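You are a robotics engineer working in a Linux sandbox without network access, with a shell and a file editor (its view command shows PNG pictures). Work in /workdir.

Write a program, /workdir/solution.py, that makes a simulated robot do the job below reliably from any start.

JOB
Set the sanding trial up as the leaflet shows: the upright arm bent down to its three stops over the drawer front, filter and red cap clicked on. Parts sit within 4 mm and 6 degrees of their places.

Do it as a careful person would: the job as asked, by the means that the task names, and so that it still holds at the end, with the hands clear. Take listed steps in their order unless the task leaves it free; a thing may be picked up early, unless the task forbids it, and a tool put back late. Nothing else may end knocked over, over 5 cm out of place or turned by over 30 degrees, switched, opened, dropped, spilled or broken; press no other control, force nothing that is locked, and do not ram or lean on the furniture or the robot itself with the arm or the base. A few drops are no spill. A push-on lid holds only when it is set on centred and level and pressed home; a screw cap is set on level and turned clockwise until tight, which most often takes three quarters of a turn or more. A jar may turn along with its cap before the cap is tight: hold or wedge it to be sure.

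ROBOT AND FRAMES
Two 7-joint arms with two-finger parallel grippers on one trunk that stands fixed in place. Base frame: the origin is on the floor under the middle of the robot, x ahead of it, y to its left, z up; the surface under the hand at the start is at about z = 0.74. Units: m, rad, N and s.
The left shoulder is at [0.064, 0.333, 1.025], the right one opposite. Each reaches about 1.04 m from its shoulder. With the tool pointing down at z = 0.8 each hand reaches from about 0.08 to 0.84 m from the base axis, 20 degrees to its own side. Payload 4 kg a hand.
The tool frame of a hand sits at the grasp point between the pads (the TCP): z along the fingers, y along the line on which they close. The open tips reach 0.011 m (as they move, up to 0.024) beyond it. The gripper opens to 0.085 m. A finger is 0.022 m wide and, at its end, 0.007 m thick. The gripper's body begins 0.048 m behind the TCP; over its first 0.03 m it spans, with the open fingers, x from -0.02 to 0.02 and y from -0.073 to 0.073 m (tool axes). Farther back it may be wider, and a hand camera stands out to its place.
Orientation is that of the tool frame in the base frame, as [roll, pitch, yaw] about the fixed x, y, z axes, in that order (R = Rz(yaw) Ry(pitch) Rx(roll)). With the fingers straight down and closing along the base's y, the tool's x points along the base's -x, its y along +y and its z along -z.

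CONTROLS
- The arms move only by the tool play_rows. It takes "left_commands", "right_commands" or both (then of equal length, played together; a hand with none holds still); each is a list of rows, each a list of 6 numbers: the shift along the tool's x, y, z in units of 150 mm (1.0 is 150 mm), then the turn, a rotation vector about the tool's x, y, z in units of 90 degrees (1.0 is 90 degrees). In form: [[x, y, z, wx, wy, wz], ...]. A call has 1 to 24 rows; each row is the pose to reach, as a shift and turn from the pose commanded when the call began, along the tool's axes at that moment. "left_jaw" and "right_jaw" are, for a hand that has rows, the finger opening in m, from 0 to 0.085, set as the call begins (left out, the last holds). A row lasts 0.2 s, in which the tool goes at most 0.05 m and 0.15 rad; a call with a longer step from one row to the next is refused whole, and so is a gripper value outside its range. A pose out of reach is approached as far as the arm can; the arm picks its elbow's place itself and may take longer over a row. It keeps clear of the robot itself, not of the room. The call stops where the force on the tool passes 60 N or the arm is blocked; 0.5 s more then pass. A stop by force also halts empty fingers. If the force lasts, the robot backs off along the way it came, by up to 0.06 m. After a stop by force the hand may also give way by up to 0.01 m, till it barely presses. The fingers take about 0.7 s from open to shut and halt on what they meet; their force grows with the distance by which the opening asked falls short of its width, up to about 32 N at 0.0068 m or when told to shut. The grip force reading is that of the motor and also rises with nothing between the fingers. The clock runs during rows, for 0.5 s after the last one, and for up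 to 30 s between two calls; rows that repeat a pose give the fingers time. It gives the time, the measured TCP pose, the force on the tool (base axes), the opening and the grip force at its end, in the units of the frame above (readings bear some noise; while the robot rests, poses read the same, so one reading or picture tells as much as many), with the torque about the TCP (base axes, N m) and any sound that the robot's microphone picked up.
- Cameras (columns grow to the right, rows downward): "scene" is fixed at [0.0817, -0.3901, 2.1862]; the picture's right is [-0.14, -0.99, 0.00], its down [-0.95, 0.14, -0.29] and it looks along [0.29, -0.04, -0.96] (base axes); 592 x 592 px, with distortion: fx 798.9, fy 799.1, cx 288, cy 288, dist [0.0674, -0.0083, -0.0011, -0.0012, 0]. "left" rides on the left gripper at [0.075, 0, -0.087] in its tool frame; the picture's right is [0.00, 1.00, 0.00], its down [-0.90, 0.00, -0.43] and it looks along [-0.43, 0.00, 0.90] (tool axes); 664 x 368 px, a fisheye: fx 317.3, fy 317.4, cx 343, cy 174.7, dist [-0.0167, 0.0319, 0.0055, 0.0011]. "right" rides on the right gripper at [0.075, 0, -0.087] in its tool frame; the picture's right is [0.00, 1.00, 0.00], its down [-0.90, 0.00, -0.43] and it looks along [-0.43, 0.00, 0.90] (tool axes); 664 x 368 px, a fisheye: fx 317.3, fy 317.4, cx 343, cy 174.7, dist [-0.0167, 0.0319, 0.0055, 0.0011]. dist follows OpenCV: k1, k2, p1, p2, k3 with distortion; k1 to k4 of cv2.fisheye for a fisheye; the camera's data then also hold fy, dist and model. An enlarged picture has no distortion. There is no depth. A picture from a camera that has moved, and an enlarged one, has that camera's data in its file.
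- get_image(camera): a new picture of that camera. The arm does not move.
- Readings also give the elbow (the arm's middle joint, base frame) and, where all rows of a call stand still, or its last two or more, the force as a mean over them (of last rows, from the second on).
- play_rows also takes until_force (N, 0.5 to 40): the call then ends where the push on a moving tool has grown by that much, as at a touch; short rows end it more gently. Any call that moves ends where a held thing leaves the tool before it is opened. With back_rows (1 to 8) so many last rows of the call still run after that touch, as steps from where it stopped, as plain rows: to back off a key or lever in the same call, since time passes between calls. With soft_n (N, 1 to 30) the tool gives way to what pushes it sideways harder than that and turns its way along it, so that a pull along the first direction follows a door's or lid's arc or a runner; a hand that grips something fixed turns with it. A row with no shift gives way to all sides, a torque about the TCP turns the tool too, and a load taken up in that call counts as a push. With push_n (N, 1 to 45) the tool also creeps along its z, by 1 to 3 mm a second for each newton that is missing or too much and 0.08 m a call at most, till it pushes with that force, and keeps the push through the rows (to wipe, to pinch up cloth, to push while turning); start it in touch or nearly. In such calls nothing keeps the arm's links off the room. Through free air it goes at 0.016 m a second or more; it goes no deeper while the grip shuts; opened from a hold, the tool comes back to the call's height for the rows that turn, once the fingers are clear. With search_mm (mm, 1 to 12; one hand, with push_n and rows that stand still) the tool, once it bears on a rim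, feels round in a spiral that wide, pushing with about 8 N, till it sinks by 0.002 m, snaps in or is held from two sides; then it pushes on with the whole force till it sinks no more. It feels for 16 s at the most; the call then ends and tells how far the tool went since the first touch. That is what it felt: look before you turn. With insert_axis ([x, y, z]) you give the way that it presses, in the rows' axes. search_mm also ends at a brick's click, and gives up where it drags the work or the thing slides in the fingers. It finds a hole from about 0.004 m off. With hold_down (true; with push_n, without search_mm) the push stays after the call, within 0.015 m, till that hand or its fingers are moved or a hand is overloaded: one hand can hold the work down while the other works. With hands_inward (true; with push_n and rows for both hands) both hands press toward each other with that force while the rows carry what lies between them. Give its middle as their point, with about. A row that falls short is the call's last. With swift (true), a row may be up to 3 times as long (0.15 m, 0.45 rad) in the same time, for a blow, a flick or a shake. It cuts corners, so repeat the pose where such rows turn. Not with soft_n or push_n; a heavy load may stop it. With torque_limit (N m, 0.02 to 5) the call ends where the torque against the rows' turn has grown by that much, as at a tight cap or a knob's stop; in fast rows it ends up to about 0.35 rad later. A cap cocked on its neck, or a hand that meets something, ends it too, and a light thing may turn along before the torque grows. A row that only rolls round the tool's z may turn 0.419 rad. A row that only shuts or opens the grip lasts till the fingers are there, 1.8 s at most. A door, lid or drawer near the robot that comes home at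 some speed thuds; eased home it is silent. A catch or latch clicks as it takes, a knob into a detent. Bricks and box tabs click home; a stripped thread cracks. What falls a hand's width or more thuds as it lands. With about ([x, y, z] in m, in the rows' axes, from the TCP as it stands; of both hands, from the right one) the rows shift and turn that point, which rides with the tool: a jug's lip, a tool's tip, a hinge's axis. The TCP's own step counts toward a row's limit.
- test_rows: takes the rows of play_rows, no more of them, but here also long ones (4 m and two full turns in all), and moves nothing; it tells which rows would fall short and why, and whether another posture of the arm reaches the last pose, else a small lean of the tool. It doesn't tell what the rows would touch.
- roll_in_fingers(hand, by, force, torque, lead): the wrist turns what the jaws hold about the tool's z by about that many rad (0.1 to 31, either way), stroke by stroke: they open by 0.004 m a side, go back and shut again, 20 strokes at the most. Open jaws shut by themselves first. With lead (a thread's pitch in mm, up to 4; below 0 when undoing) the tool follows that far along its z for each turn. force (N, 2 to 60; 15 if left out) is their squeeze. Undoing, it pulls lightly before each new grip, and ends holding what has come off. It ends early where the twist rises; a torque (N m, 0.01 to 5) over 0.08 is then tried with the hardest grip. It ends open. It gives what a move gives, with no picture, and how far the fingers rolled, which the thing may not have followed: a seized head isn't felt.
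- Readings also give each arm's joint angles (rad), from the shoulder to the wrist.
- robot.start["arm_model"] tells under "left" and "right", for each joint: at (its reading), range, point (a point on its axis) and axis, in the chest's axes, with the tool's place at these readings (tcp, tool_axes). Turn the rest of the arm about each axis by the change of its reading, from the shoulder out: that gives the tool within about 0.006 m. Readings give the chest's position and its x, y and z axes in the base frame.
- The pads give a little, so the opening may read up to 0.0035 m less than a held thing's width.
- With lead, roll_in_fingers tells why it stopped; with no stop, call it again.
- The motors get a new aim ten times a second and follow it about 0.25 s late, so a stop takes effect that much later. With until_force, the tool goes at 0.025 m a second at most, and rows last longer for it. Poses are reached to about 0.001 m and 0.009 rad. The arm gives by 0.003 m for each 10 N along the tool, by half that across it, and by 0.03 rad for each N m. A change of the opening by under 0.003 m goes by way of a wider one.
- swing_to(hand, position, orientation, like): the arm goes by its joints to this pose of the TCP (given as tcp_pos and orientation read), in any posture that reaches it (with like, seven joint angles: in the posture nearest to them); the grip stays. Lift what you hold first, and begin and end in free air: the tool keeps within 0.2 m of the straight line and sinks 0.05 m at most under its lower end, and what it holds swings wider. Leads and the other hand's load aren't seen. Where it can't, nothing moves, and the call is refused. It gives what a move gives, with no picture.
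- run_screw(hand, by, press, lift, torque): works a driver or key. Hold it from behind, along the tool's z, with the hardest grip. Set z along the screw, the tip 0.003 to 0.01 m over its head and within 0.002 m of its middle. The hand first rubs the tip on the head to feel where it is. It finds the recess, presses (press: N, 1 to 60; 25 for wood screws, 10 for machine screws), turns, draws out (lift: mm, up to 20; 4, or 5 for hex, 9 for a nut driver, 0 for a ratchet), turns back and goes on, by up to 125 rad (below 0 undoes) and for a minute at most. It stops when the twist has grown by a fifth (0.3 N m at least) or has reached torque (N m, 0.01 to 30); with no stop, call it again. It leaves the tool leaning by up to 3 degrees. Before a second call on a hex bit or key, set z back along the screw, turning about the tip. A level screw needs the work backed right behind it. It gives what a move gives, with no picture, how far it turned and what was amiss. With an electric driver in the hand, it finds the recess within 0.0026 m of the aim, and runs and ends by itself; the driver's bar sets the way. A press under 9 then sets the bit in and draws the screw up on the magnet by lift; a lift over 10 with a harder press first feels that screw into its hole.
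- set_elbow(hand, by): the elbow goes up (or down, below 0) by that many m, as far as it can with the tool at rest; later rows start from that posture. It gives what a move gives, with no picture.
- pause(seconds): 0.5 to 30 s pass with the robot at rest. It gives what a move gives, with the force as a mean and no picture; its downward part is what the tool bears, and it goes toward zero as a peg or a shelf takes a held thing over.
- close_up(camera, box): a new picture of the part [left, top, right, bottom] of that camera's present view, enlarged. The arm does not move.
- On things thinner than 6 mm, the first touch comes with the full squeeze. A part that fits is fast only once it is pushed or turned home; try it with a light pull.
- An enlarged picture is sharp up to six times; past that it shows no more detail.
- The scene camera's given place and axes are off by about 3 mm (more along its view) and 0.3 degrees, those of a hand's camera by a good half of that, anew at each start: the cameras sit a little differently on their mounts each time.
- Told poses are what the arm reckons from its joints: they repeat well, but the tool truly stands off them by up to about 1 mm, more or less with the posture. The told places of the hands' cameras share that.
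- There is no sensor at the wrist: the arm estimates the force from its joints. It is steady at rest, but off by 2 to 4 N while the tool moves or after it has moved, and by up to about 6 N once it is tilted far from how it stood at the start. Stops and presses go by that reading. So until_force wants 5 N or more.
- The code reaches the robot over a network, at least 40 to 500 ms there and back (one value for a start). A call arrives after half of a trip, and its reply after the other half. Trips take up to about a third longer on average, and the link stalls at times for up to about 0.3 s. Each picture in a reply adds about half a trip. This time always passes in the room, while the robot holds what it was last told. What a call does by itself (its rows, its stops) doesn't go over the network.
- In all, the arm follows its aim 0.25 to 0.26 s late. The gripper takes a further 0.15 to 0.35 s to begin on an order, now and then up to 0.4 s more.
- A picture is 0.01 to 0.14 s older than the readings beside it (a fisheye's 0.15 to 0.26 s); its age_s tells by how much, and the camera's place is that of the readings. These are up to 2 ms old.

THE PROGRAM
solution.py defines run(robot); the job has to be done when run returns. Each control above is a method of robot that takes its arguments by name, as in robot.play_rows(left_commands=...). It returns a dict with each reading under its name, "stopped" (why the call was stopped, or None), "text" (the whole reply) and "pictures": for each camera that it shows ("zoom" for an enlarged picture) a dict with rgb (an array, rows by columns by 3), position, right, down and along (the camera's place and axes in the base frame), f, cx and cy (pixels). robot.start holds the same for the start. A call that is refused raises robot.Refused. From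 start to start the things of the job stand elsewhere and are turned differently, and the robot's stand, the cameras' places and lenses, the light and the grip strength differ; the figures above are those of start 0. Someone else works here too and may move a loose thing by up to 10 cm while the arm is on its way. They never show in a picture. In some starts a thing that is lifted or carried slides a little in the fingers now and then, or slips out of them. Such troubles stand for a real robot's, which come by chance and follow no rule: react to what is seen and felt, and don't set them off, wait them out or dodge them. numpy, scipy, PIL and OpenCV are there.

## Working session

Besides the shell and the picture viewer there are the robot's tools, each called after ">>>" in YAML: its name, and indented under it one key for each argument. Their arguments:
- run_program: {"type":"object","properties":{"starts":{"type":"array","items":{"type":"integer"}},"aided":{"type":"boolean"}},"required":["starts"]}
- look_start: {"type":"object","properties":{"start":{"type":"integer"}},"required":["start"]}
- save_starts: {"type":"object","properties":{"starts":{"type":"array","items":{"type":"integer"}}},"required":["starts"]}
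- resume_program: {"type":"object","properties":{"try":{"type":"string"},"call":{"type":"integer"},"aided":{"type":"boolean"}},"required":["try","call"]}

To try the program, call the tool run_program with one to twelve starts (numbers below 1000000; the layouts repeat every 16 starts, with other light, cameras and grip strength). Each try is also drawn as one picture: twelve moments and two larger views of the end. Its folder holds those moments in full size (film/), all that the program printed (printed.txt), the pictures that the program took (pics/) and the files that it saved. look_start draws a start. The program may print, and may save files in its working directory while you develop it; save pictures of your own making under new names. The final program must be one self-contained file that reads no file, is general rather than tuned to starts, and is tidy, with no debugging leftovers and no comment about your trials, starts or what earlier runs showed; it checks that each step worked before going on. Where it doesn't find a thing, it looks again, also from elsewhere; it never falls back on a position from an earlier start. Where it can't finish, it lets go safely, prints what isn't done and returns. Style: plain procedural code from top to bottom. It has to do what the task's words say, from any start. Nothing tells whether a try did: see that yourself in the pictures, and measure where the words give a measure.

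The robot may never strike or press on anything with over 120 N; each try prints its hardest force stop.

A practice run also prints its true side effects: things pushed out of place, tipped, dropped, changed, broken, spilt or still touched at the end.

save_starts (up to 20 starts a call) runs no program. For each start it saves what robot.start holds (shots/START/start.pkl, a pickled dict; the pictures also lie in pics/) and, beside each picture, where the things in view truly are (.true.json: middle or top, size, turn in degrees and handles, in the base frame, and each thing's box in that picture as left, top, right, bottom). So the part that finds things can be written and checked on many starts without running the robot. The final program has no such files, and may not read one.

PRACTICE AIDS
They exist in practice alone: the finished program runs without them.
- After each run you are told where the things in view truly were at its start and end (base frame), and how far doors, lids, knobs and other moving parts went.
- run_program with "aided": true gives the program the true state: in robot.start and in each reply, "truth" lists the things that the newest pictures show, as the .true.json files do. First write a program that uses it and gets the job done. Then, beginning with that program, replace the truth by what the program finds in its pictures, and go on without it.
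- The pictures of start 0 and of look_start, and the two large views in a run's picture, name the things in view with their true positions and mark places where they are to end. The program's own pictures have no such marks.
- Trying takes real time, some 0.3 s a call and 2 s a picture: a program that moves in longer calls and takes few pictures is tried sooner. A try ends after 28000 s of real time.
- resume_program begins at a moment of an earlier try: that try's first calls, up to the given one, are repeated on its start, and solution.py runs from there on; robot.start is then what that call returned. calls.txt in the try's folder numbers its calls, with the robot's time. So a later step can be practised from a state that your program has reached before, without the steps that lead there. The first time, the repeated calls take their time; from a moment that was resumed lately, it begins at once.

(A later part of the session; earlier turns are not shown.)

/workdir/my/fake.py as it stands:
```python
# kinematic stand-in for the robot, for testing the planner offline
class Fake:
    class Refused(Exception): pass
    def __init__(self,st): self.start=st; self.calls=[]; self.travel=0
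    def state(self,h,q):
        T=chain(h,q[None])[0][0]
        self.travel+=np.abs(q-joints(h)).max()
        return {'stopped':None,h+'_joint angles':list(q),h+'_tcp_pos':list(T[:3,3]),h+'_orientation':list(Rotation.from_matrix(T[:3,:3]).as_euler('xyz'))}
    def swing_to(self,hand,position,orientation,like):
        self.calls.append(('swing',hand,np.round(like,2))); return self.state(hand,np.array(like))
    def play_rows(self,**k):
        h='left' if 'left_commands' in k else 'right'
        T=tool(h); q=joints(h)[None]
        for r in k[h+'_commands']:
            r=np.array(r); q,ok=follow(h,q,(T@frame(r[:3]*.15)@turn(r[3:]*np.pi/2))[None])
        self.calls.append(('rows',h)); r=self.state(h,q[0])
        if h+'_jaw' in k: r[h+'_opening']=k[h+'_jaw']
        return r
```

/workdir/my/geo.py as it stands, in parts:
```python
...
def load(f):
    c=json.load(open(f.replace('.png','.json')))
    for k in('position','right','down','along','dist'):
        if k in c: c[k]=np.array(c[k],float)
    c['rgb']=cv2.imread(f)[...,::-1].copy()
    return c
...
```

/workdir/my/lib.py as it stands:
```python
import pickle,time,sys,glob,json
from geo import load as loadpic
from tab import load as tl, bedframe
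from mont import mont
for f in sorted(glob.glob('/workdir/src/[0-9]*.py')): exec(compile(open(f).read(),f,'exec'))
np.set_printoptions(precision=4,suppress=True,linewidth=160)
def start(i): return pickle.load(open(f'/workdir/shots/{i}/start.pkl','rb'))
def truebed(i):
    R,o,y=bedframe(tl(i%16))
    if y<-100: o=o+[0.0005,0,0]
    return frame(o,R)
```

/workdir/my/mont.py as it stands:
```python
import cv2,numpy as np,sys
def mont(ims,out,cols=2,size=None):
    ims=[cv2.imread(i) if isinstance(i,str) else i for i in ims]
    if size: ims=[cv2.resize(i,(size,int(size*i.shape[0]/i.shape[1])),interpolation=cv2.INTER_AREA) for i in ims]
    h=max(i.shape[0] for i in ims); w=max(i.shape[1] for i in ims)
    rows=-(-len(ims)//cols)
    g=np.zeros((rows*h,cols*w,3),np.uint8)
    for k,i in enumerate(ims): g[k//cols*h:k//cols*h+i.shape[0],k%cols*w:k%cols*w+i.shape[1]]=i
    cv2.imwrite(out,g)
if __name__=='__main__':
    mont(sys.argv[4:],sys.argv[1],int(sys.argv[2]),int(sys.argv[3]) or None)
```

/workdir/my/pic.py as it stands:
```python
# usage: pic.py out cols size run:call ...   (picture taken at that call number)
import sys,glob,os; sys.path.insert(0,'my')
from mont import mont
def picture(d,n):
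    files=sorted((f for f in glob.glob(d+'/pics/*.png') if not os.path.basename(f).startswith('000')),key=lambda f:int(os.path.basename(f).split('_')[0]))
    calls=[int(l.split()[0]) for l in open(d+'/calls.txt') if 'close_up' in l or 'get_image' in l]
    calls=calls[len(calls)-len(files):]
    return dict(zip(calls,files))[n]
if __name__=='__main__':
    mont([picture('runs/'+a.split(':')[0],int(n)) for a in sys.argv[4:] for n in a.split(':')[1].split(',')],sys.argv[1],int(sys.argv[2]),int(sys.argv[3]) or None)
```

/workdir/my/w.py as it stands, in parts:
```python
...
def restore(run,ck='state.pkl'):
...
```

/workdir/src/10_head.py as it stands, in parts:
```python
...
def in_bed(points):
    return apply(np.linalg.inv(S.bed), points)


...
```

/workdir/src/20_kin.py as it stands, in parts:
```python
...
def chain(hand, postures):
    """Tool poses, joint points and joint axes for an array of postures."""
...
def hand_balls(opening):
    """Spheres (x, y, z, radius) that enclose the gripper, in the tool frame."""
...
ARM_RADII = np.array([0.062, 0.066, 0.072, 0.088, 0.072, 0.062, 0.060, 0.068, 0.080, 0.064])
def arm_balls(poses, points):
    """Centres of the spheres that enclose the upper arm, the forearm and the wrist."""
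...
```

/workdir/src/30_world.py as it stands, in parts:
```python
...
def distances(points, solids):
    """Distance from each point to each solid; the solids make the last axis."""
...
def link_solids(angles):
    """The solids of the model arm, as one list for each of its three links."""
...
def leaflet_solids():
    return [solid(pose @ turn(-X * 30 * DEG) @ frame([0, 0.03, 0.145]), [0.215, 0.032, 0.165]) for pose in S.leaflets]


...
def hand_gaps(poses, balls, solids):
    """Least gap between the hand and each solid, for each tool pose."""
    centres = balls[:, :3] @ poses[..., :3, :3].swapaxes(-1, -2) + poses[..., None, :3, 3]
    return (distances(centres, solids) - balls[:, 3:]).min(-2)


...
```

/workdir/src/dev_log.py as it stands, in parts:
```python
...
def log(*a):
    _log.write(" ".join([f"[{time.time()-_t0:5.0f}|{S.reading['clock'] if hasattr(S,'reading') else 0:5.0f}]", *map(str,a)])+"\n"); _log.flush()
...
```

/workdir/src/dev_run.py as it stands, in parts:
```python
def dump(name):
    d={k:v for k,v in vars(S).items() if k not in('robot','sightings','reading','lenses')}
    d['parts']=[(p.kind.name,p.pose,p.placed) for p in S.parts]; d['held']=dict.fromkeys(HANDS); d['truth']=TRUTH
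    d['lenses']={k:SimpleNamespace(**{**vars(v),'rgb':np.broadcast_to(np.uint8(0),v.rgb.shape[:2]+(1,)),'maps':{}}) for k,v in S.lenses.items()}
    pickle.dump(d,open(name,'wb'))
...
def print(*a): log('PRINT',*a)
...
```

View /workdir/runs/017_start51/film.png

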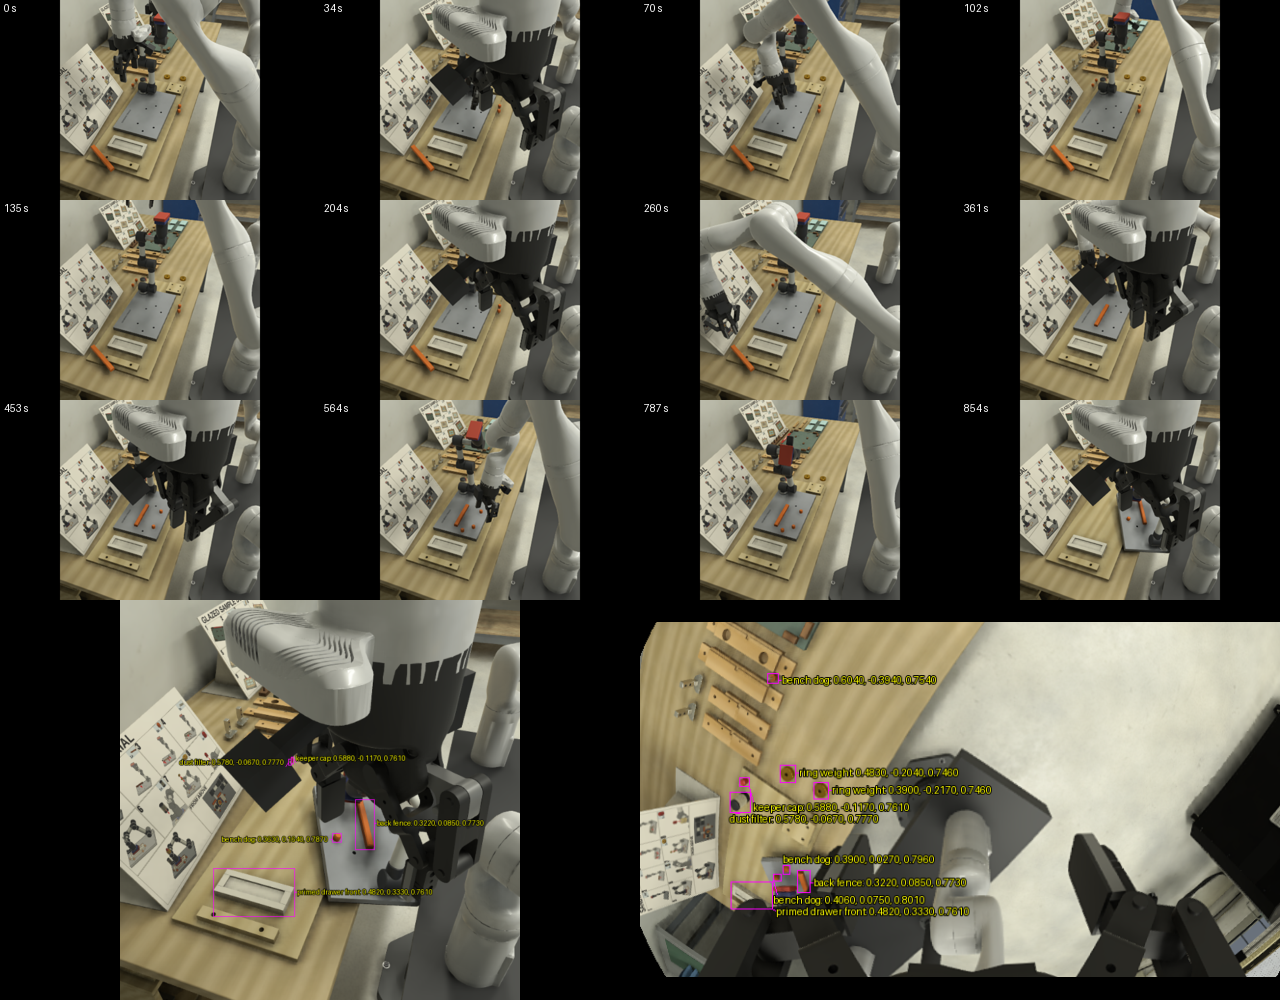

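```bash
cd /workdir && sed -E 's/^\[ *[0-9]+\| *([0-9]+)\]/\1/' runs/017_start51/log.txt | awk '$1>=590' | grep -v "get_image\|close_up" | cut -c1-190 | tail -90
```

```text
593 FIT dog 2 [0.5094 0.1296 0.756 ] -> [0.5129 0.1249 0.747 ] [ 0.  0. -1.] score 0.85 lead 0.27
593 FREE dog [0.5129 0.1249 0.747 ] [ 0.  0. -1.]
593 PRINT Setback: the dog cannot be gripped where it lies
593 CARRY dog
593 SEARCH dog
593 #260 swing_to right [ 0.22 -0.58  1.24] q [-1.    0.    0.    1.23 -0.    1.91  0.05] dq 0.08   8.6s
603 #261 swing_to left [0.45  0.392 0.957] q [-0.46  0.42  0.    1.73 -0.41  1.23 -0.92] dq 0.02   4.1s
607 #263 swing_to left [0.572 0.321 0.957] q [-0.09  0.86  0.    0.9  -0.18  1.77 -0.43] dq 0.01   3.0s
610 #265 swing_to left [0.478 0.227 0.87 ] q [ 0.21  0.62  0.    1.61 -0.05  1.11 -0.18] dq 0.01   3.3s
614 #267 swing_to left [0.462 0.28  0.86 ] q [-0.18  0.59  0.    1.82 -0.48  0.98 -0.81] dq 0.01   3.2s
617 FIT dog 2 [-0.1076 -0.0314  0.756 ] -> [-0.1286 -0.0296  0.7768] [0. 0. 1.] score 0.84 lead 0.03
617 #269 swing_to left [0.405 0.311 0.857] q [ 0.04  0.48 -0.38  2.05  0.63  0.89  0.55] dq 0.01   5.6s
624 #270 swing_to left [0.409 0.189 0.86 ] q [ 0.33  0.51 -0.54  2.12  0.98  0.88  0.78] dq 0.02   2.1s
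626 FIT dog 3 [-0.1076 -0.0314  0.756 ] -> [-0.1288 -0.0295  0.7773] [0. 0. 1.] score 0.81 lead 0.04
626 #272 swing_to left [0.416 0.213 0.87 ] q [ 0.06  0.47 -0.57  2.02  0.64  0.84  1.05] dq 0.01   3.1s
630 #274 swing_to left [0.479 0.212 0.86 ] q [0.33 0.8  0.   1.36 0.08 1.4  0.16] dq 0.02  {'the left wrist leant on something, up to 13 N': ''} 4.8s
634 FIT dog 2 [-0.1193 -0.048   0.756 ] -> [-0.0948 -0.0672  0.7772] [0. 0. 1.] score 0.92 lead 0.08
634 #276 swing_to left [0.479 0.266 0.86 ] q [-0.01  0.74  0.    1.49 -0.22  1.3  -0.42] dq 0.00   3.6s
639 FIT dog 3 [-0.1193 -0.048   0.756 ] -> [-0.1288 -0.0292  0.7773] [0. 0. 1.] score 0.83 lead 0.03
639 #278 swing_to left [0.436 0.199 0.87 ] q [ 0.25  0.55  0.    1.76 -0.12  1.02 -0.44] dq 0.01   2.8s
642 #280 swing_to left [0.407 0.246 0.86 ] q [-0.14  0.44  0.    2.13 -0.66  0.75 -0.9 ] dq 0.00   2.9s
646 FIT dog 2 [-0.0711 -0.0725  0.756 ] -> [-0.0951 -0.0669  0.7773] [0. 0. 1.] score 0.84 lead 0.02
646 #282 swing_to left [0.314 0.213 0.845] q [ 0.2   0.48 -0.28  2.08  0.12  0.88 -0.13] dq 0.00   4.4s
651 #283 swing_to left [0.368 0.152 0.86 ] q [ 0.49  0.5  -0.54  2.13  0.91  0.92  0.67] dq 0.02   3.1s
654 FIT dog 3 [-0.0711 -0.0725  0.756 ] -> [-0.0952 -0.0667  0.7749] [ 0.  0. -1.] score 0.83 lead 0.00
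654 #285 swing_to left [0.368 0.181 0.87 ] q [ 0.13  0.41 -0.65  2.14  0.68  0.78  1.1 ] dq 0.01   3.6s
659 #287 swing_to left [0.28  0.212 0.853] q [ 0.    0.33 -0.34  2.29 -0.1   0.67  0.06] dq 0.01   4.4s
664 #288 swing_to left [0.376 0.255 0.86 ] q [-0.18  0.35  0.    2.32 -0.83  0.61 -0.92] dq 0.01   3.5s
668 FIT dog 2 [-0.082  -0.0896  0.756 ] -> [-0.082  -0.0896  0.7547] [0. 0. 1.] score -0.04 lead 0.03
668 #290 swing_to left [0.42  0.428 1.037] q [-0.59  0.17  0.01  1.78 -0.42  1.26 -0.44] dq 0.07   3.8s
673 #291 swing_to left [0.22 0.58 1.24] q [-1.   -0.    0.    1.23 -0.    1.91  0.05] dq 0.19   3.5s
676 #292 swing_to right [ 0.408 -0.292  0.957] q [-0.26  0.27  0.    1.96 -0.48  1.08 -1.04] dq 0.01   3.8s
680 #294 swing_to right [ 0.633 -0.173  0.984] q [ 0.16  0.75  0.    0.97 -0.21  1.45 -1.44] dq 0.04   4.1s
684 #296 swing_to right [ 0.496 -0.49   1.139] q [-0.42  0.37  0.02  1.1  -0.12  1.68 -0.69] dq 0.01   3.4s
688 #297 swing_to right [ 0.22 -0.58  1.24] q [-1.    0.    0.    1.23 -0.    1.91  0.05] dq 0.14   2.4s
691 #298 swing_to left [0.596 0.257 0.957] q [-0.09  0.72  0.    1.2  -0.41  1.41 -1.11] dq 0.00   4.4s
695 #300 swing_to left [0.416 0.277 0.957] q [-0.19  0.34  0.    1.85 -0.42  1.18 -0.91] dq 0.01   2.5s
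698 #302 swing_to left [0.347 0.468 0.984] q [-0.64  0.04  0.    2.06 -0.23  0.97 -1.85] dq 0.06   3.3s
702 #304 swing_to left [0.497 0.448 0.984] q [-0.38  0.31  0.    1.72 -0.2   0.99 -2.14] dq 0.01   1.9s
705 #306 swing_to left [0.494 0.225 0.87 ] q [ 0.1   0.49 -0.    1.87 -0.3   0.73 -1.71] dq 0.02   2.8s
708 #308 swing_to left [0.549 0.223 0.86 ] q [ 0.07  0.89  0.    1.18 -0.24  1.45 -0.52] dq 0.01   4.6s
713 FIT dog 2 [-0.0763  0.0217  0.756 ] -> [-0.1086  0.0086  0.7755] [ 0.1   0.98 -0.19] score 0.29 lead 0.04
713 #310 swing_to left [0.43  0.113 0.87 ] q [ 0.39  0.54  0.    1.77 -0.24  0.92 -1.02] dq 0.02   3.5s
718 #312 swing_to left [0.294 0.219 0.856] q [0.64 0.3  0.04 2.27 0.2  0.7  0.01] dq 0.04   5.5s
722 #313 swing_to left [0.369 0.054 0.86 ] q [1.04 0.56 0.   1.88 0.55 0.9  0.93] dq 0.05   3.0s
726 FIT dog 2 [ 0.0275 -0.0709  0.756 ] -> [ 0.0047 -0.0669  0.7772] [0. 0. 1.] score 0.92 lead 0.02
726 #315 swing_to left [0.339 0.073 0.859] q [ 0.47  0.43 -0.49  2.11  0.59  0.62  1.94] dq 0.01   4.3s
732 #316 swing_to left [0.382 0.108 0.87 ] q [ 0.12  0.41 -0.65  2.14  0.59  0.52  2.48] dq 0.01   2.3s
734 FIT dog 3 [ 0.0275 -0.0709  0.756 ] -> [ 0.0047 -0.067   0.7773] [0. 0. 1.] score 0.88 lead 0.10
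734 #318 swing_to left [ 0.338 -0.027  0.957] q [-0.07  0.48 -1.26  2.04  0.83  0.63  2.53] dq 0.01   3.7s
739 #320 swing_to left [0.451 0.152 0.918] q [-0.46  0.72 -0.51  1.82 -0.64  1.03  2.57] dq 0.01   5.2s
745 #321 swing_to left [0.562 0.092 0.921] q [-0.32  0.77 -0.38  1.9  -1.35  0.82  2.51] dq 0.02   3.0s
748 #323 swing_to left [0.459 0.22  0.957] q [ 0.05  0.16  0.    2.11 -0.52  0.6  -2.01] dq 0.07   9.4s
762 #325 swing_to left [0.127 0.056 0.944] q [ 1.22  0.23 -0.12  1.99  0.02  1.13 -0.49] dq 0.04   3.9s
768 #326 swing_to left [0.342 0.003 0.957] q [1.07 0.59 0.   1.43 0.3  1.45 0.68] dq 0.04   2.9s
773 #328 swing_to left [0.245 0.145 1.018] q [ 1.05  0.16 -0.08  1.88  0.29  1.45  0.63] dq 0.02   2.0s
775 #329 swing_to left [0.478 0.336 0.984] q [ 0.48  0.43  0.55  1.6  -0.04  1.27  1.1 ] dq 0.01   2.9s
778 #331 swing_to left [0.628 0.316 0.984] q [ 0.26  0.77  0.34  0.94 -0.06  1.56  1.06] dq 0.03   2.5s
781 #333 swing_to left [ 0.462 -0.043  1.245] q [0.81 0.57 0.02 0.43 0.1  1.95 2.66] dq 0.06   3.8s
787 #334 swing_to left [ 0.32  -0.202  1.135] q [ 1.2   0.63 -0.    0.72  0.17  1.67  2.23] dq 0.06   2.8s
789 #335 swing_to left [ 0.335 -0.255  0.984] q [ 1.21  0.78 -0.    0.92  0.17  1.33  2.16] dq 0.05   1.2s
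791 #337 swing_to left [0.296 0.064 1.015] q [1.16 0.1  0.16 1.88 0.2  1.1  2.11] dq 0.08   2.7s
796 #338 swing_to left [0.444 0.235 0.999] q [ 0.81  0.3   0.74  1.74 -0.21  1.19  2.35] dq 0.09   2.3s
798 #340 swing_to left [0.467 0.492 0.999] q [ 0.04  0.38  0.6   1.6  -0.22  1.23  2.43] dq 0.02   4.4s
801 #342 swing_to left [0.415 0.119 0.875] q [ 0.41  0.39 -0.    2.02 -0.29  0.61  1.12] dq 0.04   5.9s
807 #344 swing_to left [0.458 0.139 0.864] q [ 0.16  0.72  0.    1.57 -0.45  1.21  2.44] dq 0.04   5.3s
812 FIT dog 2 [ 0.0192 -0.0585  0.7592] -> [ 0.0312 -0.0691  0.8137] [ 0.03 -0.31  0.95] score 0.46 lead 0.17
812 #346 swing_to left [0.376 0.216 1.012] q [0.77 0.07 0.02 2.01 0.49 1.1  1.38] dq 0.05   7.5s
818 #347 swing_to left [0.382 0.062 0.863] q [1.   0.56 0.   1.87 0.56 0.89 0.96] dq 0.20 stopped (left hand): the force on the tool passed its limit at 66 N (t {'stops so far': '1, the hard
820 #348 swing_to left [0.34  0.148 0.921] q [ 0.78  0.28 -0.08  2.03  0.38  0.95  1.3 ] dq 0.05  {'stops so far': '1, the hardest at 66 N'} 2.8s
822 #349 swing_to left [0.409 0.2   0.87 ] q [0.52 0.37 0.   2.09 0.34 0.65 1.57] dq 0.02  {'stops so far': '1, the hardest at 66 N'} 2.4s
824 #351 swing_to left [0.42  0.242 0.868] q [ 0.4   0.43 -0.01  2.    0.29  0.79  1.26] dq 0.00  {'stops so far': '1, the hardest at 66 N'} 3.5s
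826 #352 swing_to left [0.477 0.193 0.86 ] q [0.36 0.81 0.   1.34 0.07 1.42 0.14] dq 0.01  {'stops so far': '1, the hardest at 66 N'} 6.6s
831 FIT dog 2 [-0.101  -0.0493  0.756 ] -> [-0.101  -0.0493  0.7467] [0. 0. 1.] score -0.12 lead 0.06
831 #354 swing_to left [0.498 0.274 0.87 ] q [ 0.05  0.63  0.    1.61 -0.13  1.09 -0.5 ] dq 0.01  {'stops so far': '1, the hardest at 66 N'} 6.6s
835 #356 swing_to left [0.458 0.312 0.86 ] q [-0.29  0.49  0.    2.03 -0.67  0.75 -1.02] dq 0.04  {'stops so far': '1, the hardest at 66 N'} 4.7s
838 FIT dog 2 [-0.1394 -0.0075  0.756 ] -> [-0.1394 -0.0075  0.7467] [0. 0. 1.] score -0.12 lead 0.05
838 #358 swing_to left [0.429 0.162 0.87 ] q [ 0.27  0.46  0.    1.93 -0.3   0.77 -1.35] dq 0.03  {'stops so far': '1, the hardest at 66 N'} 6.4s
842 #360 swing_to left [0.476 0.133 0.86 ] q [ 0.35  0.84  0.    1.28 -0.14  1.43 -0.29] dq 0.01  {'stops so far': '1, the hardest at 66 N'} 7.3s
847 FIT dog 2 [-0.013  -0.0583  0.756 ] -> [-0.013  -0.0583  0.764 ] [0.36 0.93 0.  ] score -0.10 lead 0.01
847 PRINT Setback: a dog is nowhere to be seen
847 #362 swing_to left [0.465 0.444 1.073] q [-0.33  0.42 -0.    1.26 -0.07  1.67 -0.13] dq 0.02  {'stops so far': '1, the hardest at 66 N'} 5.7s
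851 #363 swing_to left [0.22 0.58 1.24] q [-1.   -0.    0.    1.23 -0.    1.91  0.05] dq 0.08  {'stops so far': '1, the hardest at 66 N'} 4.1s
854 PRINT Not done: dog, drawer front, bending the arm, filter, ring, cap
854 END
```

```bash
cd /workdir && sed -E 's/^\[ *[0-9]+\| *([0-9]+)\]/\1/' runs/017_start51/log.txt | awk '$1>=455 && $1<594' | grep -v "get_image\|close_up\|FIT" | cut -c1-150 | tail -50; ls runs/017_start51/film; grep -h "leant\|struck\|bump" runs/01[4-7]_*/log.txt | sed -E 's/.*\{//' | cut -c1-80 | sort | uniq -c | sort -rn | head; grep -c "leant" runs/01[4-7]_*/log.txt | grep -v ":0"
```

```text
458 #206 play_rows right n1 {} at [-0.1296 -0.0326  0.817 ] F [-0.1, -0.2, -1.3] open 0.0156 grip 39.2   1.2s
459 #207 play_rows right n4 {'until_force': 7} at [-0.1289 -0.0336  0.804 ] F [-1.0, -0.2, -0.1] open 0.0156 grip 39.3 stopped in row 4 (right hand): 
461   FEEL short 5.1
461 #208 play_rows right n10 {'push_n': 13} at [-0.1291 -0.0338  0.7942] F [-6.1, -6.7, 12.9] open 0.0156 grip 39.4   5.2s
464   INSERT dog True off [ 0.  -1.1 -4.8] clicked False
464 #209 play_rows right n1 {'right_jaw': 0.025} at [-0.129  -0.0337  0.7943] F [-1.0, -0.2, 0.2] open 0.0256 grip 0.1   3.4s
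466 #210 play_rows right n4 {} at [-0.1289 -0.033   0.8197] F [0.0, 0.1, -0.2] open 0.0256 grip 0.1   1.3s
467   GLANCE dog  tool [0.  0.2 0.2] rot [ 0.  -0.1  0. ] sup far 0.97 near 0.97 err [ 0.5 -0.3 -0.2] tilt -0
467   SEEN dog True
467 #212 play_rows right n2 {} at [-0.1252 -0.0352  0.8597] F [0.4, -0.5, -0.9] open 0.0256 grip 0.1   1.1s
469 CARRY dog
469 FREE dog [0.5134 0.1254 0.7469] [ 0.  0. -1.]
469 PRINT Setback: the dog cannot be gripped where it lies
469 CARRY dog
469 SEARCH dog
469 #213 swing_to right [0.45  0.25  1.004] q [ 1.    0.87 -0.    0.66  0.04  1.4  -0.21] dq 0.01   5.1s
476 #214 play_rows right n1 {'right_jaw': 0.085} at [-0.1302 -0.029   1.0048] F [1.2, 0.4, -1.2] open 0.0852 grip 0.1   1.4s
477 #216 swing_to right [0.357 0.225 0.984] q [1.16 0.72 0.   1.02 0.17 1.27 2.2 ] dq 0.06   7.5s
486 #218 swing_to right [ 0.336 -0.069  1.233] q [1.   0.11 0.14 1.15 0.14 1.78 1.7 ] dq 0.06   3.3s
489 #219 swing_to right [ 0.44  -0.301  1.096] q [ 0.65  0.13  0.61  1.58 -0.01  1.4   0.64] dq 0.04   3.8s
493 #220 swing_to right [ 0.456 -0.163  0.999] q [ 0.84  0.36  0.62  1.63 -0.22  1.22 -0.43] dq 0.04   3.9s
497 #222 swing_to right [ 0.628 -0.129  1.021] q [ 0.5   0.76  0.37  0.84 -0.23  1.57  0.11] dq 0.02   3.0s
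501 #223 swing_to right [ 0.652 -0.056  0.999] q [ 0.5   0.94  0.3   0.53 -0.24  1.69  0.17] dq 0.03   1.7s
503 #225 swing_to right [0.693 0.13  1.093] q [ 0.64  0.87  0.08  0.5  -0.09  1.26  0.45] dq 0.02   2.4s
506 #226 swing_to right [0.511 0.133 0.999] q [ 0.8   0.91  0.    0.57 -0.    1.66  2.08] dq 0.10   7.1s
511 #228 swing_to right [0.331 0.153 0.999] q [ 1.06  0.62  0.    1.14 -0.    1.38  1.82] dq 0.05   4.3s
514 #230 swing_to right [0.329 0.32  0.957] q [ 1.09  0.78 -0.36  1.13  0.58  0.95  2.36] dq 0.03   2.9s
517 #232 swing_to right [0.479 0.299 0.957] q [ 0.9   0.89 -0.32  0.89  0.44  0.99  2.7 ] dq 0.02   2.0s
520 #234 swing_to right [0.376 0.128 0.87 ] q [ 1.05  0.65 -0.    1.55  0.21  0.8   2.22] dq 0.04   3.2s
523 #236 swing_to right [0.378 0.183 0.86 ] q [1.19 1.08 0.   0.75 0.34 1.59 0.87] dq 0.01   4.4s
529 #238 swing_to right [0.42  0.162 0.87 ] q [ 1.04  1.05  0.29  0.73 -0.22  1.59  0.2 ] dq 0.01   4.2s
533 #240 swing_to right [0.535 0.222 1.014] q [ 1.13  1.01  0.63  0.45 -0.21  1.51  0.18] dq 0.04   3.2s
537 #241 swing_to right [ 0.595 -0.39   1.16 ] q [ 0.06  0.5   0.3   0.84 -0.09  1.71  0.11] dq 0.02   3.5s
541 #242 swing_to right [ 0.22 -0.58  1.24] q [-1.    0.    0.    1.23 -0.    1.91  0.05] dq 0.11   3.5s
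544 #243 swing_to left [0.417 0.496 1.058] q [-0.47  0.26  0.04  1.52 -0.09  1.44 -0.31] dq 0.02   2.2s
547 #244 swing_to left [0.453 0.29  0.87 ] q [-0.01  0.53  0.    1.81 -0.18  0.97 -0.66] dq 0.00   2.0s
549 #245 play_rows left n1 {'left_jaw': 0.085} at [-0.1702 -0.0256  0.8699] F [0.3, -1.3, -0.4] open 0.0852 grip 0.0   1.5s
551 #247 swing_to left [0.418 0.322 0.86 ] q [-0.35  0.43  0.    2.14 -0.69  0.73 -0.92] dq 0.01   2.8s
554 #249 swing_to left [0.34  0.222 0.857] q [-0.06  0.41 -0.36  2.12 -0.01  0.76 -0.  ] dq 0.01   4.6s
559 #250 swing_to left [0.371 0.211 0.87 ] q [ 0.01  0.39 -0.69  2.19  0.7   0.75  1.15] dq 0.01   4.1s
564 #252 swing_to left [0.371 0.254 0.87 ] q [ 0.11  0.23 -0.    2.33 -0.31  0.44 -2.19] dq 0.07   10.1s
575 #254 swing_to left [0.413 0.446 1.038] q [-0.42  0.11  0.03  1.78 -0.17  1.18 -1.06] dq 0.07   4.8s
581 #255 swing_to left [0.22 0.58 1.24] q [-1.   -0.    0.    1.23 -0.    1.91  0.05] dq 0.21   3.4s
585 #256 swing_to right [ 0.622 -0.416  0.87 ] q [-0.24  0.87  0.    1.1  -0.16  1.32 -0.76] dq 0.02   3.5s
589 #258 swing_to right [ 0.569 -0.428  0.86 ] q [-0.43  0.61 -0.    1.77 -0.66  0.71 -1.43] dq 0.00   3.5s
593 FREE dog [0.5129 0.1249 0.747 ] [ 0.  0. -1.]
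593 PRINT Setback: the dog cannot be gripped where it lies
593 CARRY dog
593 SEARCH dog
593 #260 swing_to right [ 0.22 -0.58  1.24] q [-1.    0.    0.    1.23 -0.    1.91  0.05] dq 0.08   8.6s
00_0s.png
01_34s.png
02_70s.png
03_102s.png
04_135s.png
05_204s.png
06_260s.png
07_361s.png
08_453s.png
09_564s.png
10_787s.png
11_854s.png
      1 'the right forearm leant on something, up to 17 N': ''} 9.8s
      1 'the right forearm leant on something, up to 12 N': ''} 4.2s
      1 'the right forearm leant on something, up to 11 N': ''} 3.4s
      1 'the right forearm leant on something, up to 10 N': ''} 7.5s
      1 'the right forearm leant on something, up to 10 N': ''} 6.5s
      1 'the left wrist leant on something, up to 13 N': ''} 4.8s
runs/016_start38/log.txt:1
runs/017_start48/log.txt:1
runs/017_start51/log.txt:4
```

```bash
cd /workdir && for r in 016_start38 017_start48 017_start51; do echo == $r; grep -B2 "leant" runs/$r/log.txt | grep -v "close_up\|get_image" | sed -E 's/^\[ *[0-9]+\| *([0-9]+)\]/\1/' | cut -c1-210; done; python3 my/mont.py /tmp/m.png 3 420 runs/017_start51/film/08_453s.png runs/017_start51/film/09_564s.png runs/017_start51/film/10_787s.png
```

```text
== 016_start38
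320   RISK 0.29 dog 5:2s
320 #146 swing_to right [ 0.438 -0.554  0.882] q [-0.7   0.33 -0.24  2.33 -1.07 -0.15 -1.93] dq 0.07   5.8s
326 #147 swing_to right [ 0.507 -0.516  0.879] q [-0.12  0.44  0.19  2.01  0.34  0.39 -0.68] dq 0.04  {'the right forearm leant on something, up to 10 N': ''} 7.5s
== 017_start48
538 #216 swing_to right [ 0.455 -0.514  0.845] q [-0.06  0.44  0.37  2.36  0.2  -0.14 -1.85] dq 0.08   4.0s
541 #217 swing_to right [ 0.504 -0.508  0.851] q [ 0.07  0.51  0.38  2.09  0.34  0.24 -1.23] dq 0.04   4.2s
544 #218 swing_to right [ 0.558 -0.473  0.856] q [-0.    0.83  0.35  1.3  -0.07  1.24  0.82] dq 0.03  {'the right forearm leant on something, up to 17 N': ''} 9.8s
== 017_start51
369 #155 swing_to right [ 0.45  -0.306  1.025] q [-0.06  0.35  0.02  1.53 -0.17  1.46 -0.68] dq 0.01   3.3s
373 #156 swing_to right [ 0.376 -0.082  0.853] q [ 1.08  0.37  0.4   2.3  -0.15  0.15 -1.34] dq 0.01   4.6s
378 #157 swing_to right [0.399 0.025 0.865] q [ 0.96  0.6  -0.08  1.74  0.53  0.83  0.85] dq 0.03  {'the right forearm leant on something, up to 10 N': ''} 6.5s
--
450   RISK 0.45 dog 4:1s
450 #201 swing_to right [0.32  0.111 0.948] q [ 1.03  0.56  0.    1.41 -0.    1.17 -1.04] dq 0.00   3.3s
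453 #202 swing_to right [0.426 0.187 0.849] q [ 0.98  0.95  0.08  0.99 -0.08  1.22 -0.96] dq 0.02  {'the right forearm leant on something, up to 12 N': ''} 4.2s
455 #203 swing_to right [0.445 0.245 0.849] q [ 1.05  1.13  0.28  0.59 -0.26  1.44 -0.9 ] dq 0.01  {'the right forearm leant on something, up to 11 N': ''} 3.4s
--
626 #272 swing_to left [0.416 0.213 0.87 ] q [ 0.06  0.47 -0.57  2.02  0.64  0.84  1.05] dq 0.01   3.1s
630 #274 swing_to left [0.479 0.212 0.86 ] q [0.33 0.8  0.   1.36 0.08 1.4  0.16] dq 0.02  {'the left wrist leant on something, up to 13 N': ''} 4.8s
```

View /tmp/m.png

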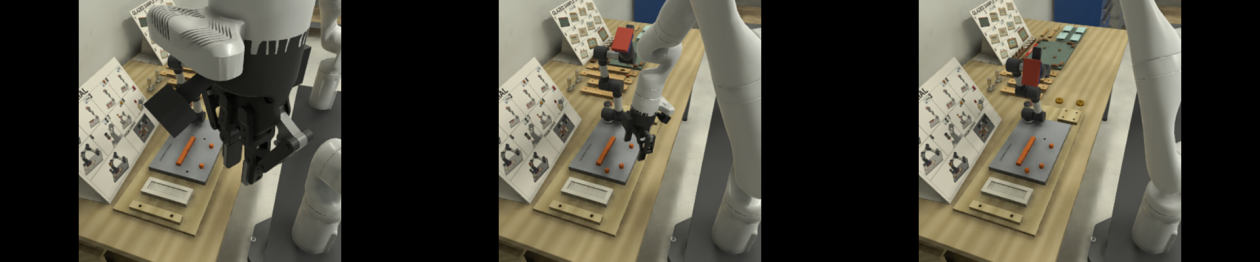

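```bash
cd /workdir && cat > my/t42.py <<'EOF'
exec(open('my/w.py').read())
import re
def segs(run):
    last={}; out=[]
    for l in open(f'runs/{run}/log.txt'):
        m=re.search(r'#(\d+) swing_to (\w+) \[[^]]*\] q \[([^]]*)\]',l)
        if m:
            q=np.array(m.group(3).split(),float); h=m.group(2)
            if h in last and 'leant' in l: out.append((int(m.group(1)),h,last[h],q))
            last[h]=q
    return out
for run in ('016_start38','017_start48','017_start51'):
    restore(run)
    for n,h,a,b in segs(run):
        Q=np.linspace(a,b,21); poses,pts,_=chain(h,Q); C=arm_balls(poses,pts); sol=sum(link_solids(np.zeros(3)),[])
        g=distances(C,sol)-ARM_RADII[:,None]; i=np.unravel_index(g.argmin(),g.shape)
        gh=hand_gaps(poses,hand_balls(.016),sol)
        print(run,n,h,'arm gap',(g.min()*1e3).round(),'at',i,'ball',in_bed(C[i[0],i[1]]).round(3),'hand gap',(gh.min()*1e3).round(), 'leaflet %.0f'%(1e3*(distances(C,leaflet_solids())-ARM_RADII[:,None]).min()))
        print('   ',(g.min((1,2))*1e3).round().astype(int))
EOF
export OMP_NUM_THREADS=1; python3 my/t42.py
```

```text
016_start38 147 right arm gap 51.0 at (np.int64(17), np.int64(8), np.int64(7)) ball [ 0.04  -0.179  1.16 ] hand gap 27.0 leaflet 417
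    [84 80 76 73 70 67 65 63 61 60 59 59 57 54 53 52 51 51 51 52 54]
017_start48 218 right arm gap 60.0 at (np.int64(6), np.int64(8), np.int64(7)) ball [-0.03  -0.138  1.136] hand gap 34.0 leaflet 298
    [ 79  73  68  65  62  60  60  60  61  63  66  70  74  78  84  89  95  99 102 106 110]
017_start51 157 right arm gap 41.0 at (np.int64(18), np.int64(8), np.int64(7)) ball [ 0.074 -0.176  1.152] hand gap 28.0 leaflet 406
    [88 82 77 70 65 60 55 52 50 48 46 45 43 42 42 42 41 41 41 42 43]
017_start51 202 right arm gap 29.0 at (np.int64(20), np.int64(6), np.int64(7)) ball [ 0.027 -0.119  1.201] hand gap 53.0 leaflet 302
    [63 61 59 58 57 56 55 53 52 51 51 49 46 43 41 39 38 37 36 32 29]
017_start51 203 right arm gap 29.0 at (np.int64(0), np.int64(6), np.int64(7)) ball [ 0.027 -0.119  1.201] hand gap 99.0 leaflet 286
    [29 29 30 31 32 33 34 35 37 38 40 42 42 43 43 44 45 46 47 48 49]
017_start51 274 left arm gap 36.0 at (np.int64(8), np.int64(8), np.int64(7)) ball [-0.034 -0.001  1.161] hand gap 81.0 leaflet 173
    [47 43 40 38 37 37 37 36 36 37 38 41 44 48 52 56 61 66 66 65 65]
```

```bash
cd /workdir && cat > my/t43.py <<'EOF'
import pickle,glob,sys,os
from types import SimpleNamespace
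import numpy as np
for run in ('016_start38','017_start48','017_start51'):
    seen=set(); print(run)
    for f in sorted(glob.glob(f'runs/{run}/ck_*.pkl'),key=lambda f:int(f.split('_')[-1][:-4])):
        T=pickle.load(open(f,'rb'))['truth']
        new=[(k[0][:6],np.round(k[1],3).tolist()) for k in T if k[0] in('sander head','forearm link','upper arm link','trial bed','leaflet') and (k[0],tuple(np.round(k[1],2))) not in seen]
        seen|={(k[0],tuple(np.round(k[1],2))) for k in T}
        if new: print('  ',f.split('/')[-1],new[:5])
        if int(f.split('_')[-1][:-4])>300: break
EOF
python3 my/t43.py; grep -n "^ *15[5-8]\b" runs/017_start51/calls.txt | cut -c1-400; grep "#147 \|#146 " -A3 runs/016_start38/log.txt | cut -c1-200 | tail -6
```

```text
016_start38
   ck_82.pkl [('sander', [0.457, -0.605, 1.117]), ('forear', [0.521, -0.665, 1.015]), ('upper ', [0.494, -0.639, 0.874]), ('trial ', [0.566, -0.538, 0.788]), ('leafle', [0.796, -0.723, 0.873])]
   ck_156.pkl [('upper ', [0.503, -0.63, 0.873]), ('forear', [0.546, -0.64, 1.012]), ('sander', [0.497, -0.565, 1.113])]
   ck_236.pkl [('sander', [0.485, -0.577, 1.115]), ('forear', [0.54, -0.646, 1.013]), ('forear', [0.552, -0.634, 1.01]), ('forear', [0.554, -0.632, 1.009]), ('upper ', [0.506, -0.627, 0.873])]
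   ck_243.pkl [('forear', [0.591, -0.595, 0.985]), ('sander', [0.581, -0.482, 1.057]), ('forear', [0.603, -0.583, 0.929]), ('sander', [0.614, -0.448, 0.918]), ('forear', [0.602, -0.584, 0.922])]
   ck_251.pkl [('sander', [0.591, -0.471, 0.855]), ('sander', [0.588, -0.474, 0.853]), ('sander', [0.579, -0.483, 0.85])]
017_start48
   ck_84.pkl [('sander', [0.457, -0.605, 1.117]), ('forear', [0.521, -0.665, 1.015]), ('upper ', [0.494, -0.639, 0.874]), ('trial ', [0.566, -0.538, 0.788]), ('leafle', [0.83, -0.667, 0.873])]
   ck_227.pkl [('trial ', [0.565, -0.538, 0.788])]
   ck_265.pkl [('forear', [0.552, -0.634, 1.01]), ('upper ', [0.505, -0.628, 0.873]), ('sander', [0.504, -0.558, 1.111]), ('forear', [0.555, -0.631, 1.009]), ('upper ', [0.506, -0.627, 0.873])]
   ck_272.pkl [('forear', [0.592, -0.594, 0.983]), ('sander', [0.583, -0.479, 1.053]), ('forear', [0.603, -0.583, 0.928]), ('sander', [0.613, -0.449, 0.915]), ('forear', [0.603, -0.583, 0.923])]
   ck_280.pkl [('sander', [0.589, -0.473, 0.854]), ('sander', [0.588, -0.474, 0.853]), ('sander', [0.579, -0.483, 0.85])]
017_start51
   ck_97.pkl [('forear', [0.539, -0.002, 1.015]), ('sander', [0.451, -0.004, 1.117]), ('upper ', [0.501, -0.002, 0.874]), ('trial ', [0.48, 0.12, 0.788]), ('leafle', [0.744, 0.22, 0.873])]
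   ck_165.pkl [('upper ', [0.501, 0.019, 0.871]), ('forear', [0.539, 0.059, 1.006]), ('sander', [0.451, 0.088, 1.104]), ('sander', [0.451, 0.089, 1.104])]
   ck_259.pkl [('forear', [0.539, 0.031, 1.012]), ('sander', [0.451, 0.061, 1.109]), ('upper ', [0.501, 0.009, 0.874]), ('sander', [0.451, 0.056, 1.109]), ('forear', [0.539, 0.025, 1.013])]
155:155 372.6 s swing_to
156:156 377.6 s swing_to
157:157 384.7 s swing_to
158:158 387.3 s swing_to
[  471|  320] #146 swing_to right [ 0.438 -0.554  0.882] q [-0.7   0.33 -0.24  2.33 -1.07 -0.15 -1.93] dq 0.07   5.8s
[  479|  326] #147 swing_to right [ 0.507 -0.516  0.879] q [-0.12  0.44  0.19  2.01  0.34  0.39 -0.68] dq 0.04  {'the right forearm leant on something, up to 10 N': ''} 7.5s
[  484|  332] #148 swing_to right [ 0.662 -0.488  0.904] q [-0.36  0.97  0.04  0.79 -0.26  1.51 -1.  ] dq 0.01   5.3s
[  486|  337] #149 swing_to right [ 0.586 -0.424  0.876] q [-0.28  0.82  0.    1.21 -0.19  1.31 -0.7 ] dq 0.01   2.3s
[  488|  339] #150 close_up right    2.0s
```

```bash
cd /workdir && cat > my/t44.py <<'EOF'
exec(open('my/w.py').read())
import re
R=[]
for run in sorted(os.path.basename(p) for p in glob.glob('runs/01[4-7]_start*')):
    t={int(l.split()[0]):float(l.split()[1]) for l in open(f'runs/{run}/calls.txt') if l[0].isdigit()}
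    prev=None; 
    try: restore(run)
    except Exception: continue
    for l in open(f'runs/{run}/log.txt'):
        m=re.search(r'#(\d+) swing_to (\w+) \[[^]]*\] q \[([^]]*)\]',l)
        if m:
            n,h,q=int(m.group(1)),m.group(2),np.array(m.group(3).split(),float)
            if prev and prev[0]==n-1 and prev[1]==h and 'stopped' not in l:
                P=chain(h,np.linspace(prev[2],q,21))[0][:,:3,3]
                R.append((t[n]-t[n-1],np.abs(q-prev[2]).max(),np.linalg.norm(np.diff(P,axis=0),axis=1).sum(),'leant' in l,run,n,prev[2],q))
            prev=(n,h,q)
pickle.dump(R,open('/tmp/sw.pkl','wb'))
A=np.array([r[:3] for r in R]); print(len(R))
for lo in np.arange(0,3.6,.3):
    s=(A[:,1]>=lo)&(A[:,1]<lo+.3)
    if s.any(): print('%.1f'%lo,s.sum(),np.percentile(A[s,0],[0,10,50,90,100]).round(1))
for r in R:
    if r[3]: print(np.round(r[:3],2),r[4],r[5])
EOF
export OMP_NUM_THREADS=1; python3 my/t44.py
```

```text
3959
0.0 391 [0.9 1.2 1.5 2.  5.5]
0.3 1247 [1.5 1.8 2.2 2.6 4. ]
0.6 1041 [2.2 2.5 2.9 3.4 4.3]
0.9 681 [2.4 3.4 3.8 4.2 5. ]
1.2 305 [3.9 4.3 4.7 5.  6.6]
1.5 122 [4.6 5.1 5.5 6.  6.9]
1.8 69 [5.9 6.1 6.4 6.8 9.3]
2.1 50 [6.8 7.  7.4 7.8 9.5]
2.4 28 [7.6 7.8 8.1 8.4 9.2]
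2.7 7 [8.7 8.8 9.  9.3 9.3]
3.0 10 [ 9.3  9.5 10.  10.3 10.4]
3.3 4 [10.3 10.5 10.9 11.1 11.2]
[6.6  1.41 0.13] 016_start38 147
[6.9  2.05 0.09] 017_start48 218
[7.1  2.19 0.12] 017_start51 157
[2.   0.42 0.16] 017_start51 202
[1.9  0.4  0.07] 017_start51 203
```

```bash
cd /workdir && cat > my/t45.py <<'EOF'
exec(open('my/w.py').read())
restore('017_start51')
R=[r for r in pickle.load(open('/tmp/sw.pkl','rb')) if r[3] and r[5]==157][0]
Q=np.linspace(R[6],R[7],9); P,pts,_=chain('right',Q)
W=[(p[:3,3].tolist(),Rotation.from_matrix(p[:3,:3]).as_euler('xyz').tolist(),q.tolist()) for p,q in zip(P,Q)]
open('solution.py','w').write('''import numpy as np
W=%r
def run(robot):
    f=open('log.txt','w')
    print(np.round(robot.start['right_joint angles'],2),file=f)
    for i,(p,o,q) in enumerate(W[1:]):
        r=robot.swing_to(hand='right',position=p,orientation=o,like=q)
        print(i,np.round(np.array(r['right_joint angles'])-q,2),[k for k in r if 'leant' in k],r['right_elbow'],file=f,flush=True)
        if i in(0,2,4,6): robot.get_image(camera='scene')
'''%W)
for p,w in zip(P,pts): print(in_bed(p[:3,3]).round(3),in_bed(w[5]).round(3),in_bed(w[3]).round(3))
EOF
export OMP_NUM_THREADS=1; python3 my/t45.py
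```

```text
[ 0.201 -0.102  0.853] [ 0.244 -0.205  1.142] [ 0.317 -0.34   1.416]
[ 0.182 -0.108  0.849] [ 0.22  -0.197  1.143] [ 0.309 -0.333  1.412]
[ 0.167 -0.111  0.845] [ 0.196 -0.19   1.143] [ 0.3   -0.326  1.407]
[ 0.154 -0.113  0.844] [ 0.172 -0.185  1.144] [ 0.293 -0.318  1.402]
[ 0.142 -0.112  0.844] [ 0.148 -0.181  1.145] [ 0.285 -0.311  1.397]
[ 0.131 -0.108  0.845] [ 0.124 -0.179  1.147] [ 0.278 -0.303  1.391]
[ 0.121 -0.101  0.849] [ 0.101 -0.177  1.149] [ 0.271 -0.295  1.385]
[ 0.11  -0.092  0.855] [ 0.079 -0.176  1.151] [ 0.265 -0.286  1.379]
[ 0.098 -0.081  0.863] [ 0.057 -0.175  1.155] [ 0.259 -0.278  1.372]
```

>>> resume_program:
  try: "017_start51"
  call: 156
  aided: true

```text
start 51: the program ran to its end; ended at 393 s after 12 calls; force stops 0; side effects: trial dog3 is still touched; picture: runs/018_start51/film.png
truly, at the start (base frame, m): bench dog middle [0.633, -0.098, 0.754], turned 109.0 degrees; bench dog middle [0.338, 0.067, 0.754], turned 100.0 degrees; bench dog middle [0.344, 0.033, 0.754], turned -15.0 degrees; bench dog middle [0.632, -0.049, 0.754], turned 72.0 degrees; back fence middle [0.543, 0.42, 0.767], turned -28.0 degrees; primed drawer front middle [0.48, 0.335, 0.761], turned 0.0 degrees; ring weight middle [0.39, -0.217, 0.746], turned -29.0 degrees; ring weight middle [0.483, -0.204, 0.746], turned -137.0 degrees; keeper cap middle [0.588, -0.117, 0.761], turned -90.0 degrees; dust filter middle [0.578, -0.067, 0.777], turned -90.0 degrees; forearm link middle [0.539, -0.002, 1.015], turned to -0.0 degrees (shut 0.0, open 90.0); sander head middle [0.451, -0.004, 1.117], turned to -0.0 degrees (shut 0.0, open 70.0); upper arm link middle [0.501, -0.002, 0.874], turned to -0.0 degrees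 (shut 0.0, open 20.0); trial bed middle [0.48, 0.12, 0.788], turned -90.0 degrees; trial arm kit board middle [0.48, 0.145, 0.753], turned -90.0 degrees; door rail middle [0.665, -0.202, 0.749], turned 0.0 degrees
truly, at the end (base frame, m): bench dog middle [0.604, -0.394, 0.754], turned -154.0 degrees; bench dog middle [0.338, 0.067, 0.754], turned 100.0 degrees; bench dog middle [0.344, 0.033, 0.754], turned -15.0 degrees; bench dog middle [0.404, 0.022, 0.838], turned -108.0 degrees; back fence middle [0.488, 0.165, 0.77], turned -90.0 degrees; primed drawer front middle [0.48, 0.335, 0.761], turned 0.0 degrees; ring weight middle [0.39, -0.217, 0.746], turned -29.0 degrees; ring weight middle [0.483, -0.204, 0.746], turned -137.0 degrees; keeper cap middle [0.588, -0.117, 0.761], turned -90.0 degrees; dust filter middle [0.578, -0.067, 0.777], turned -90.0 degrees; upper arm link middle [0.501, -0.002, 0.874], turned to -0.0 degrees (shut 0.0, open 20.0); trial bed middle [0.48, 0.12, 0.788], turned -90.0 degrees; trial arm kit board middle [0.48, 0.145, 0.753], turned -90.0 degrees; forearm link middle [0.539, -0.002, 1.015], turned to -0.0 degrees (shut 0.0, open 90.0); sander head middle [0.451, -0.004, 1.117], turned to -0.0 degrees (shut 0.0, open 70.0); door rail middle [0.665, -0.202, 0.749], turned 0.0 degrees
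truly, parts that move: forearm link turns from 0 (shut) to 90 (open) degrees: -0 at the start, -0 to -0 on the way, -0 at the end; sander head turns from 0 (shut) to 70 (open) degrees: -0 at the start, -0 to -0 on the way, -0 at the end; upper arm link turns from 0 (shut) to 20 (open) degrees: -0 at the start, -0 to -0 on the way, -0 at the end
```

```bash
cd /workdir && cat runs/018_start51/log.txt; cat runs/018_start51/calls.txt | tail -13
```

```text
[ 1.08  0.37  0.4   2.3  -0.14  0.16 -1.34]
0 [-0.    0.    0.   -0.   -0.01  0.    0.01] [] [0.1459, -0.1879, 1.4118]
1 [ 0.    0.   -0.   -0.    0.02  0.01 -0.03] [] [0.1519, -0.18, 1.407]
2 [-0.   -0.   -0.01  0.    0.02  0.   -0.02] [] [0.16, -0.173, 1.402]
3 [-0.01  0.   -0.01 -0.    0.01 -0.   -0.01] [] [0.169, -0.1658, 1.3969]
4 [ 0.01 -0.    0.01  0.   -0.   -0.    0.  ] [] [0.174, -0.1569, 1.3909]
5 [-0.02 -0.   -0.02 -0.    0.01  0.01 -0.01] [] [0.1868, -0.1541, 1.3851]
6 [-0.03  0.   -0.04 -0.    0.03  0.01 -0.02] [] [0.1969, -0.1481, 1.378]
7 [-0.02  0.   -0.02 -0.    0.02  0.01 -0.01] [] [0.2042, -0.141, 1.372]
156 377.6 s swing_to
157 379.2 s swing_to
158 379.5 s get_image
159 381.3 s swing_to
160 383.0 s swing_to
161 383.2 s get_image
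162 385.1 s swing_to
163 386.8 s swing_to
164 387.1 s get_image
165 388.9 s swing_to
166 390.6 s swing_to
167 390.8 s get_image
168 392.7 s swing_to
```

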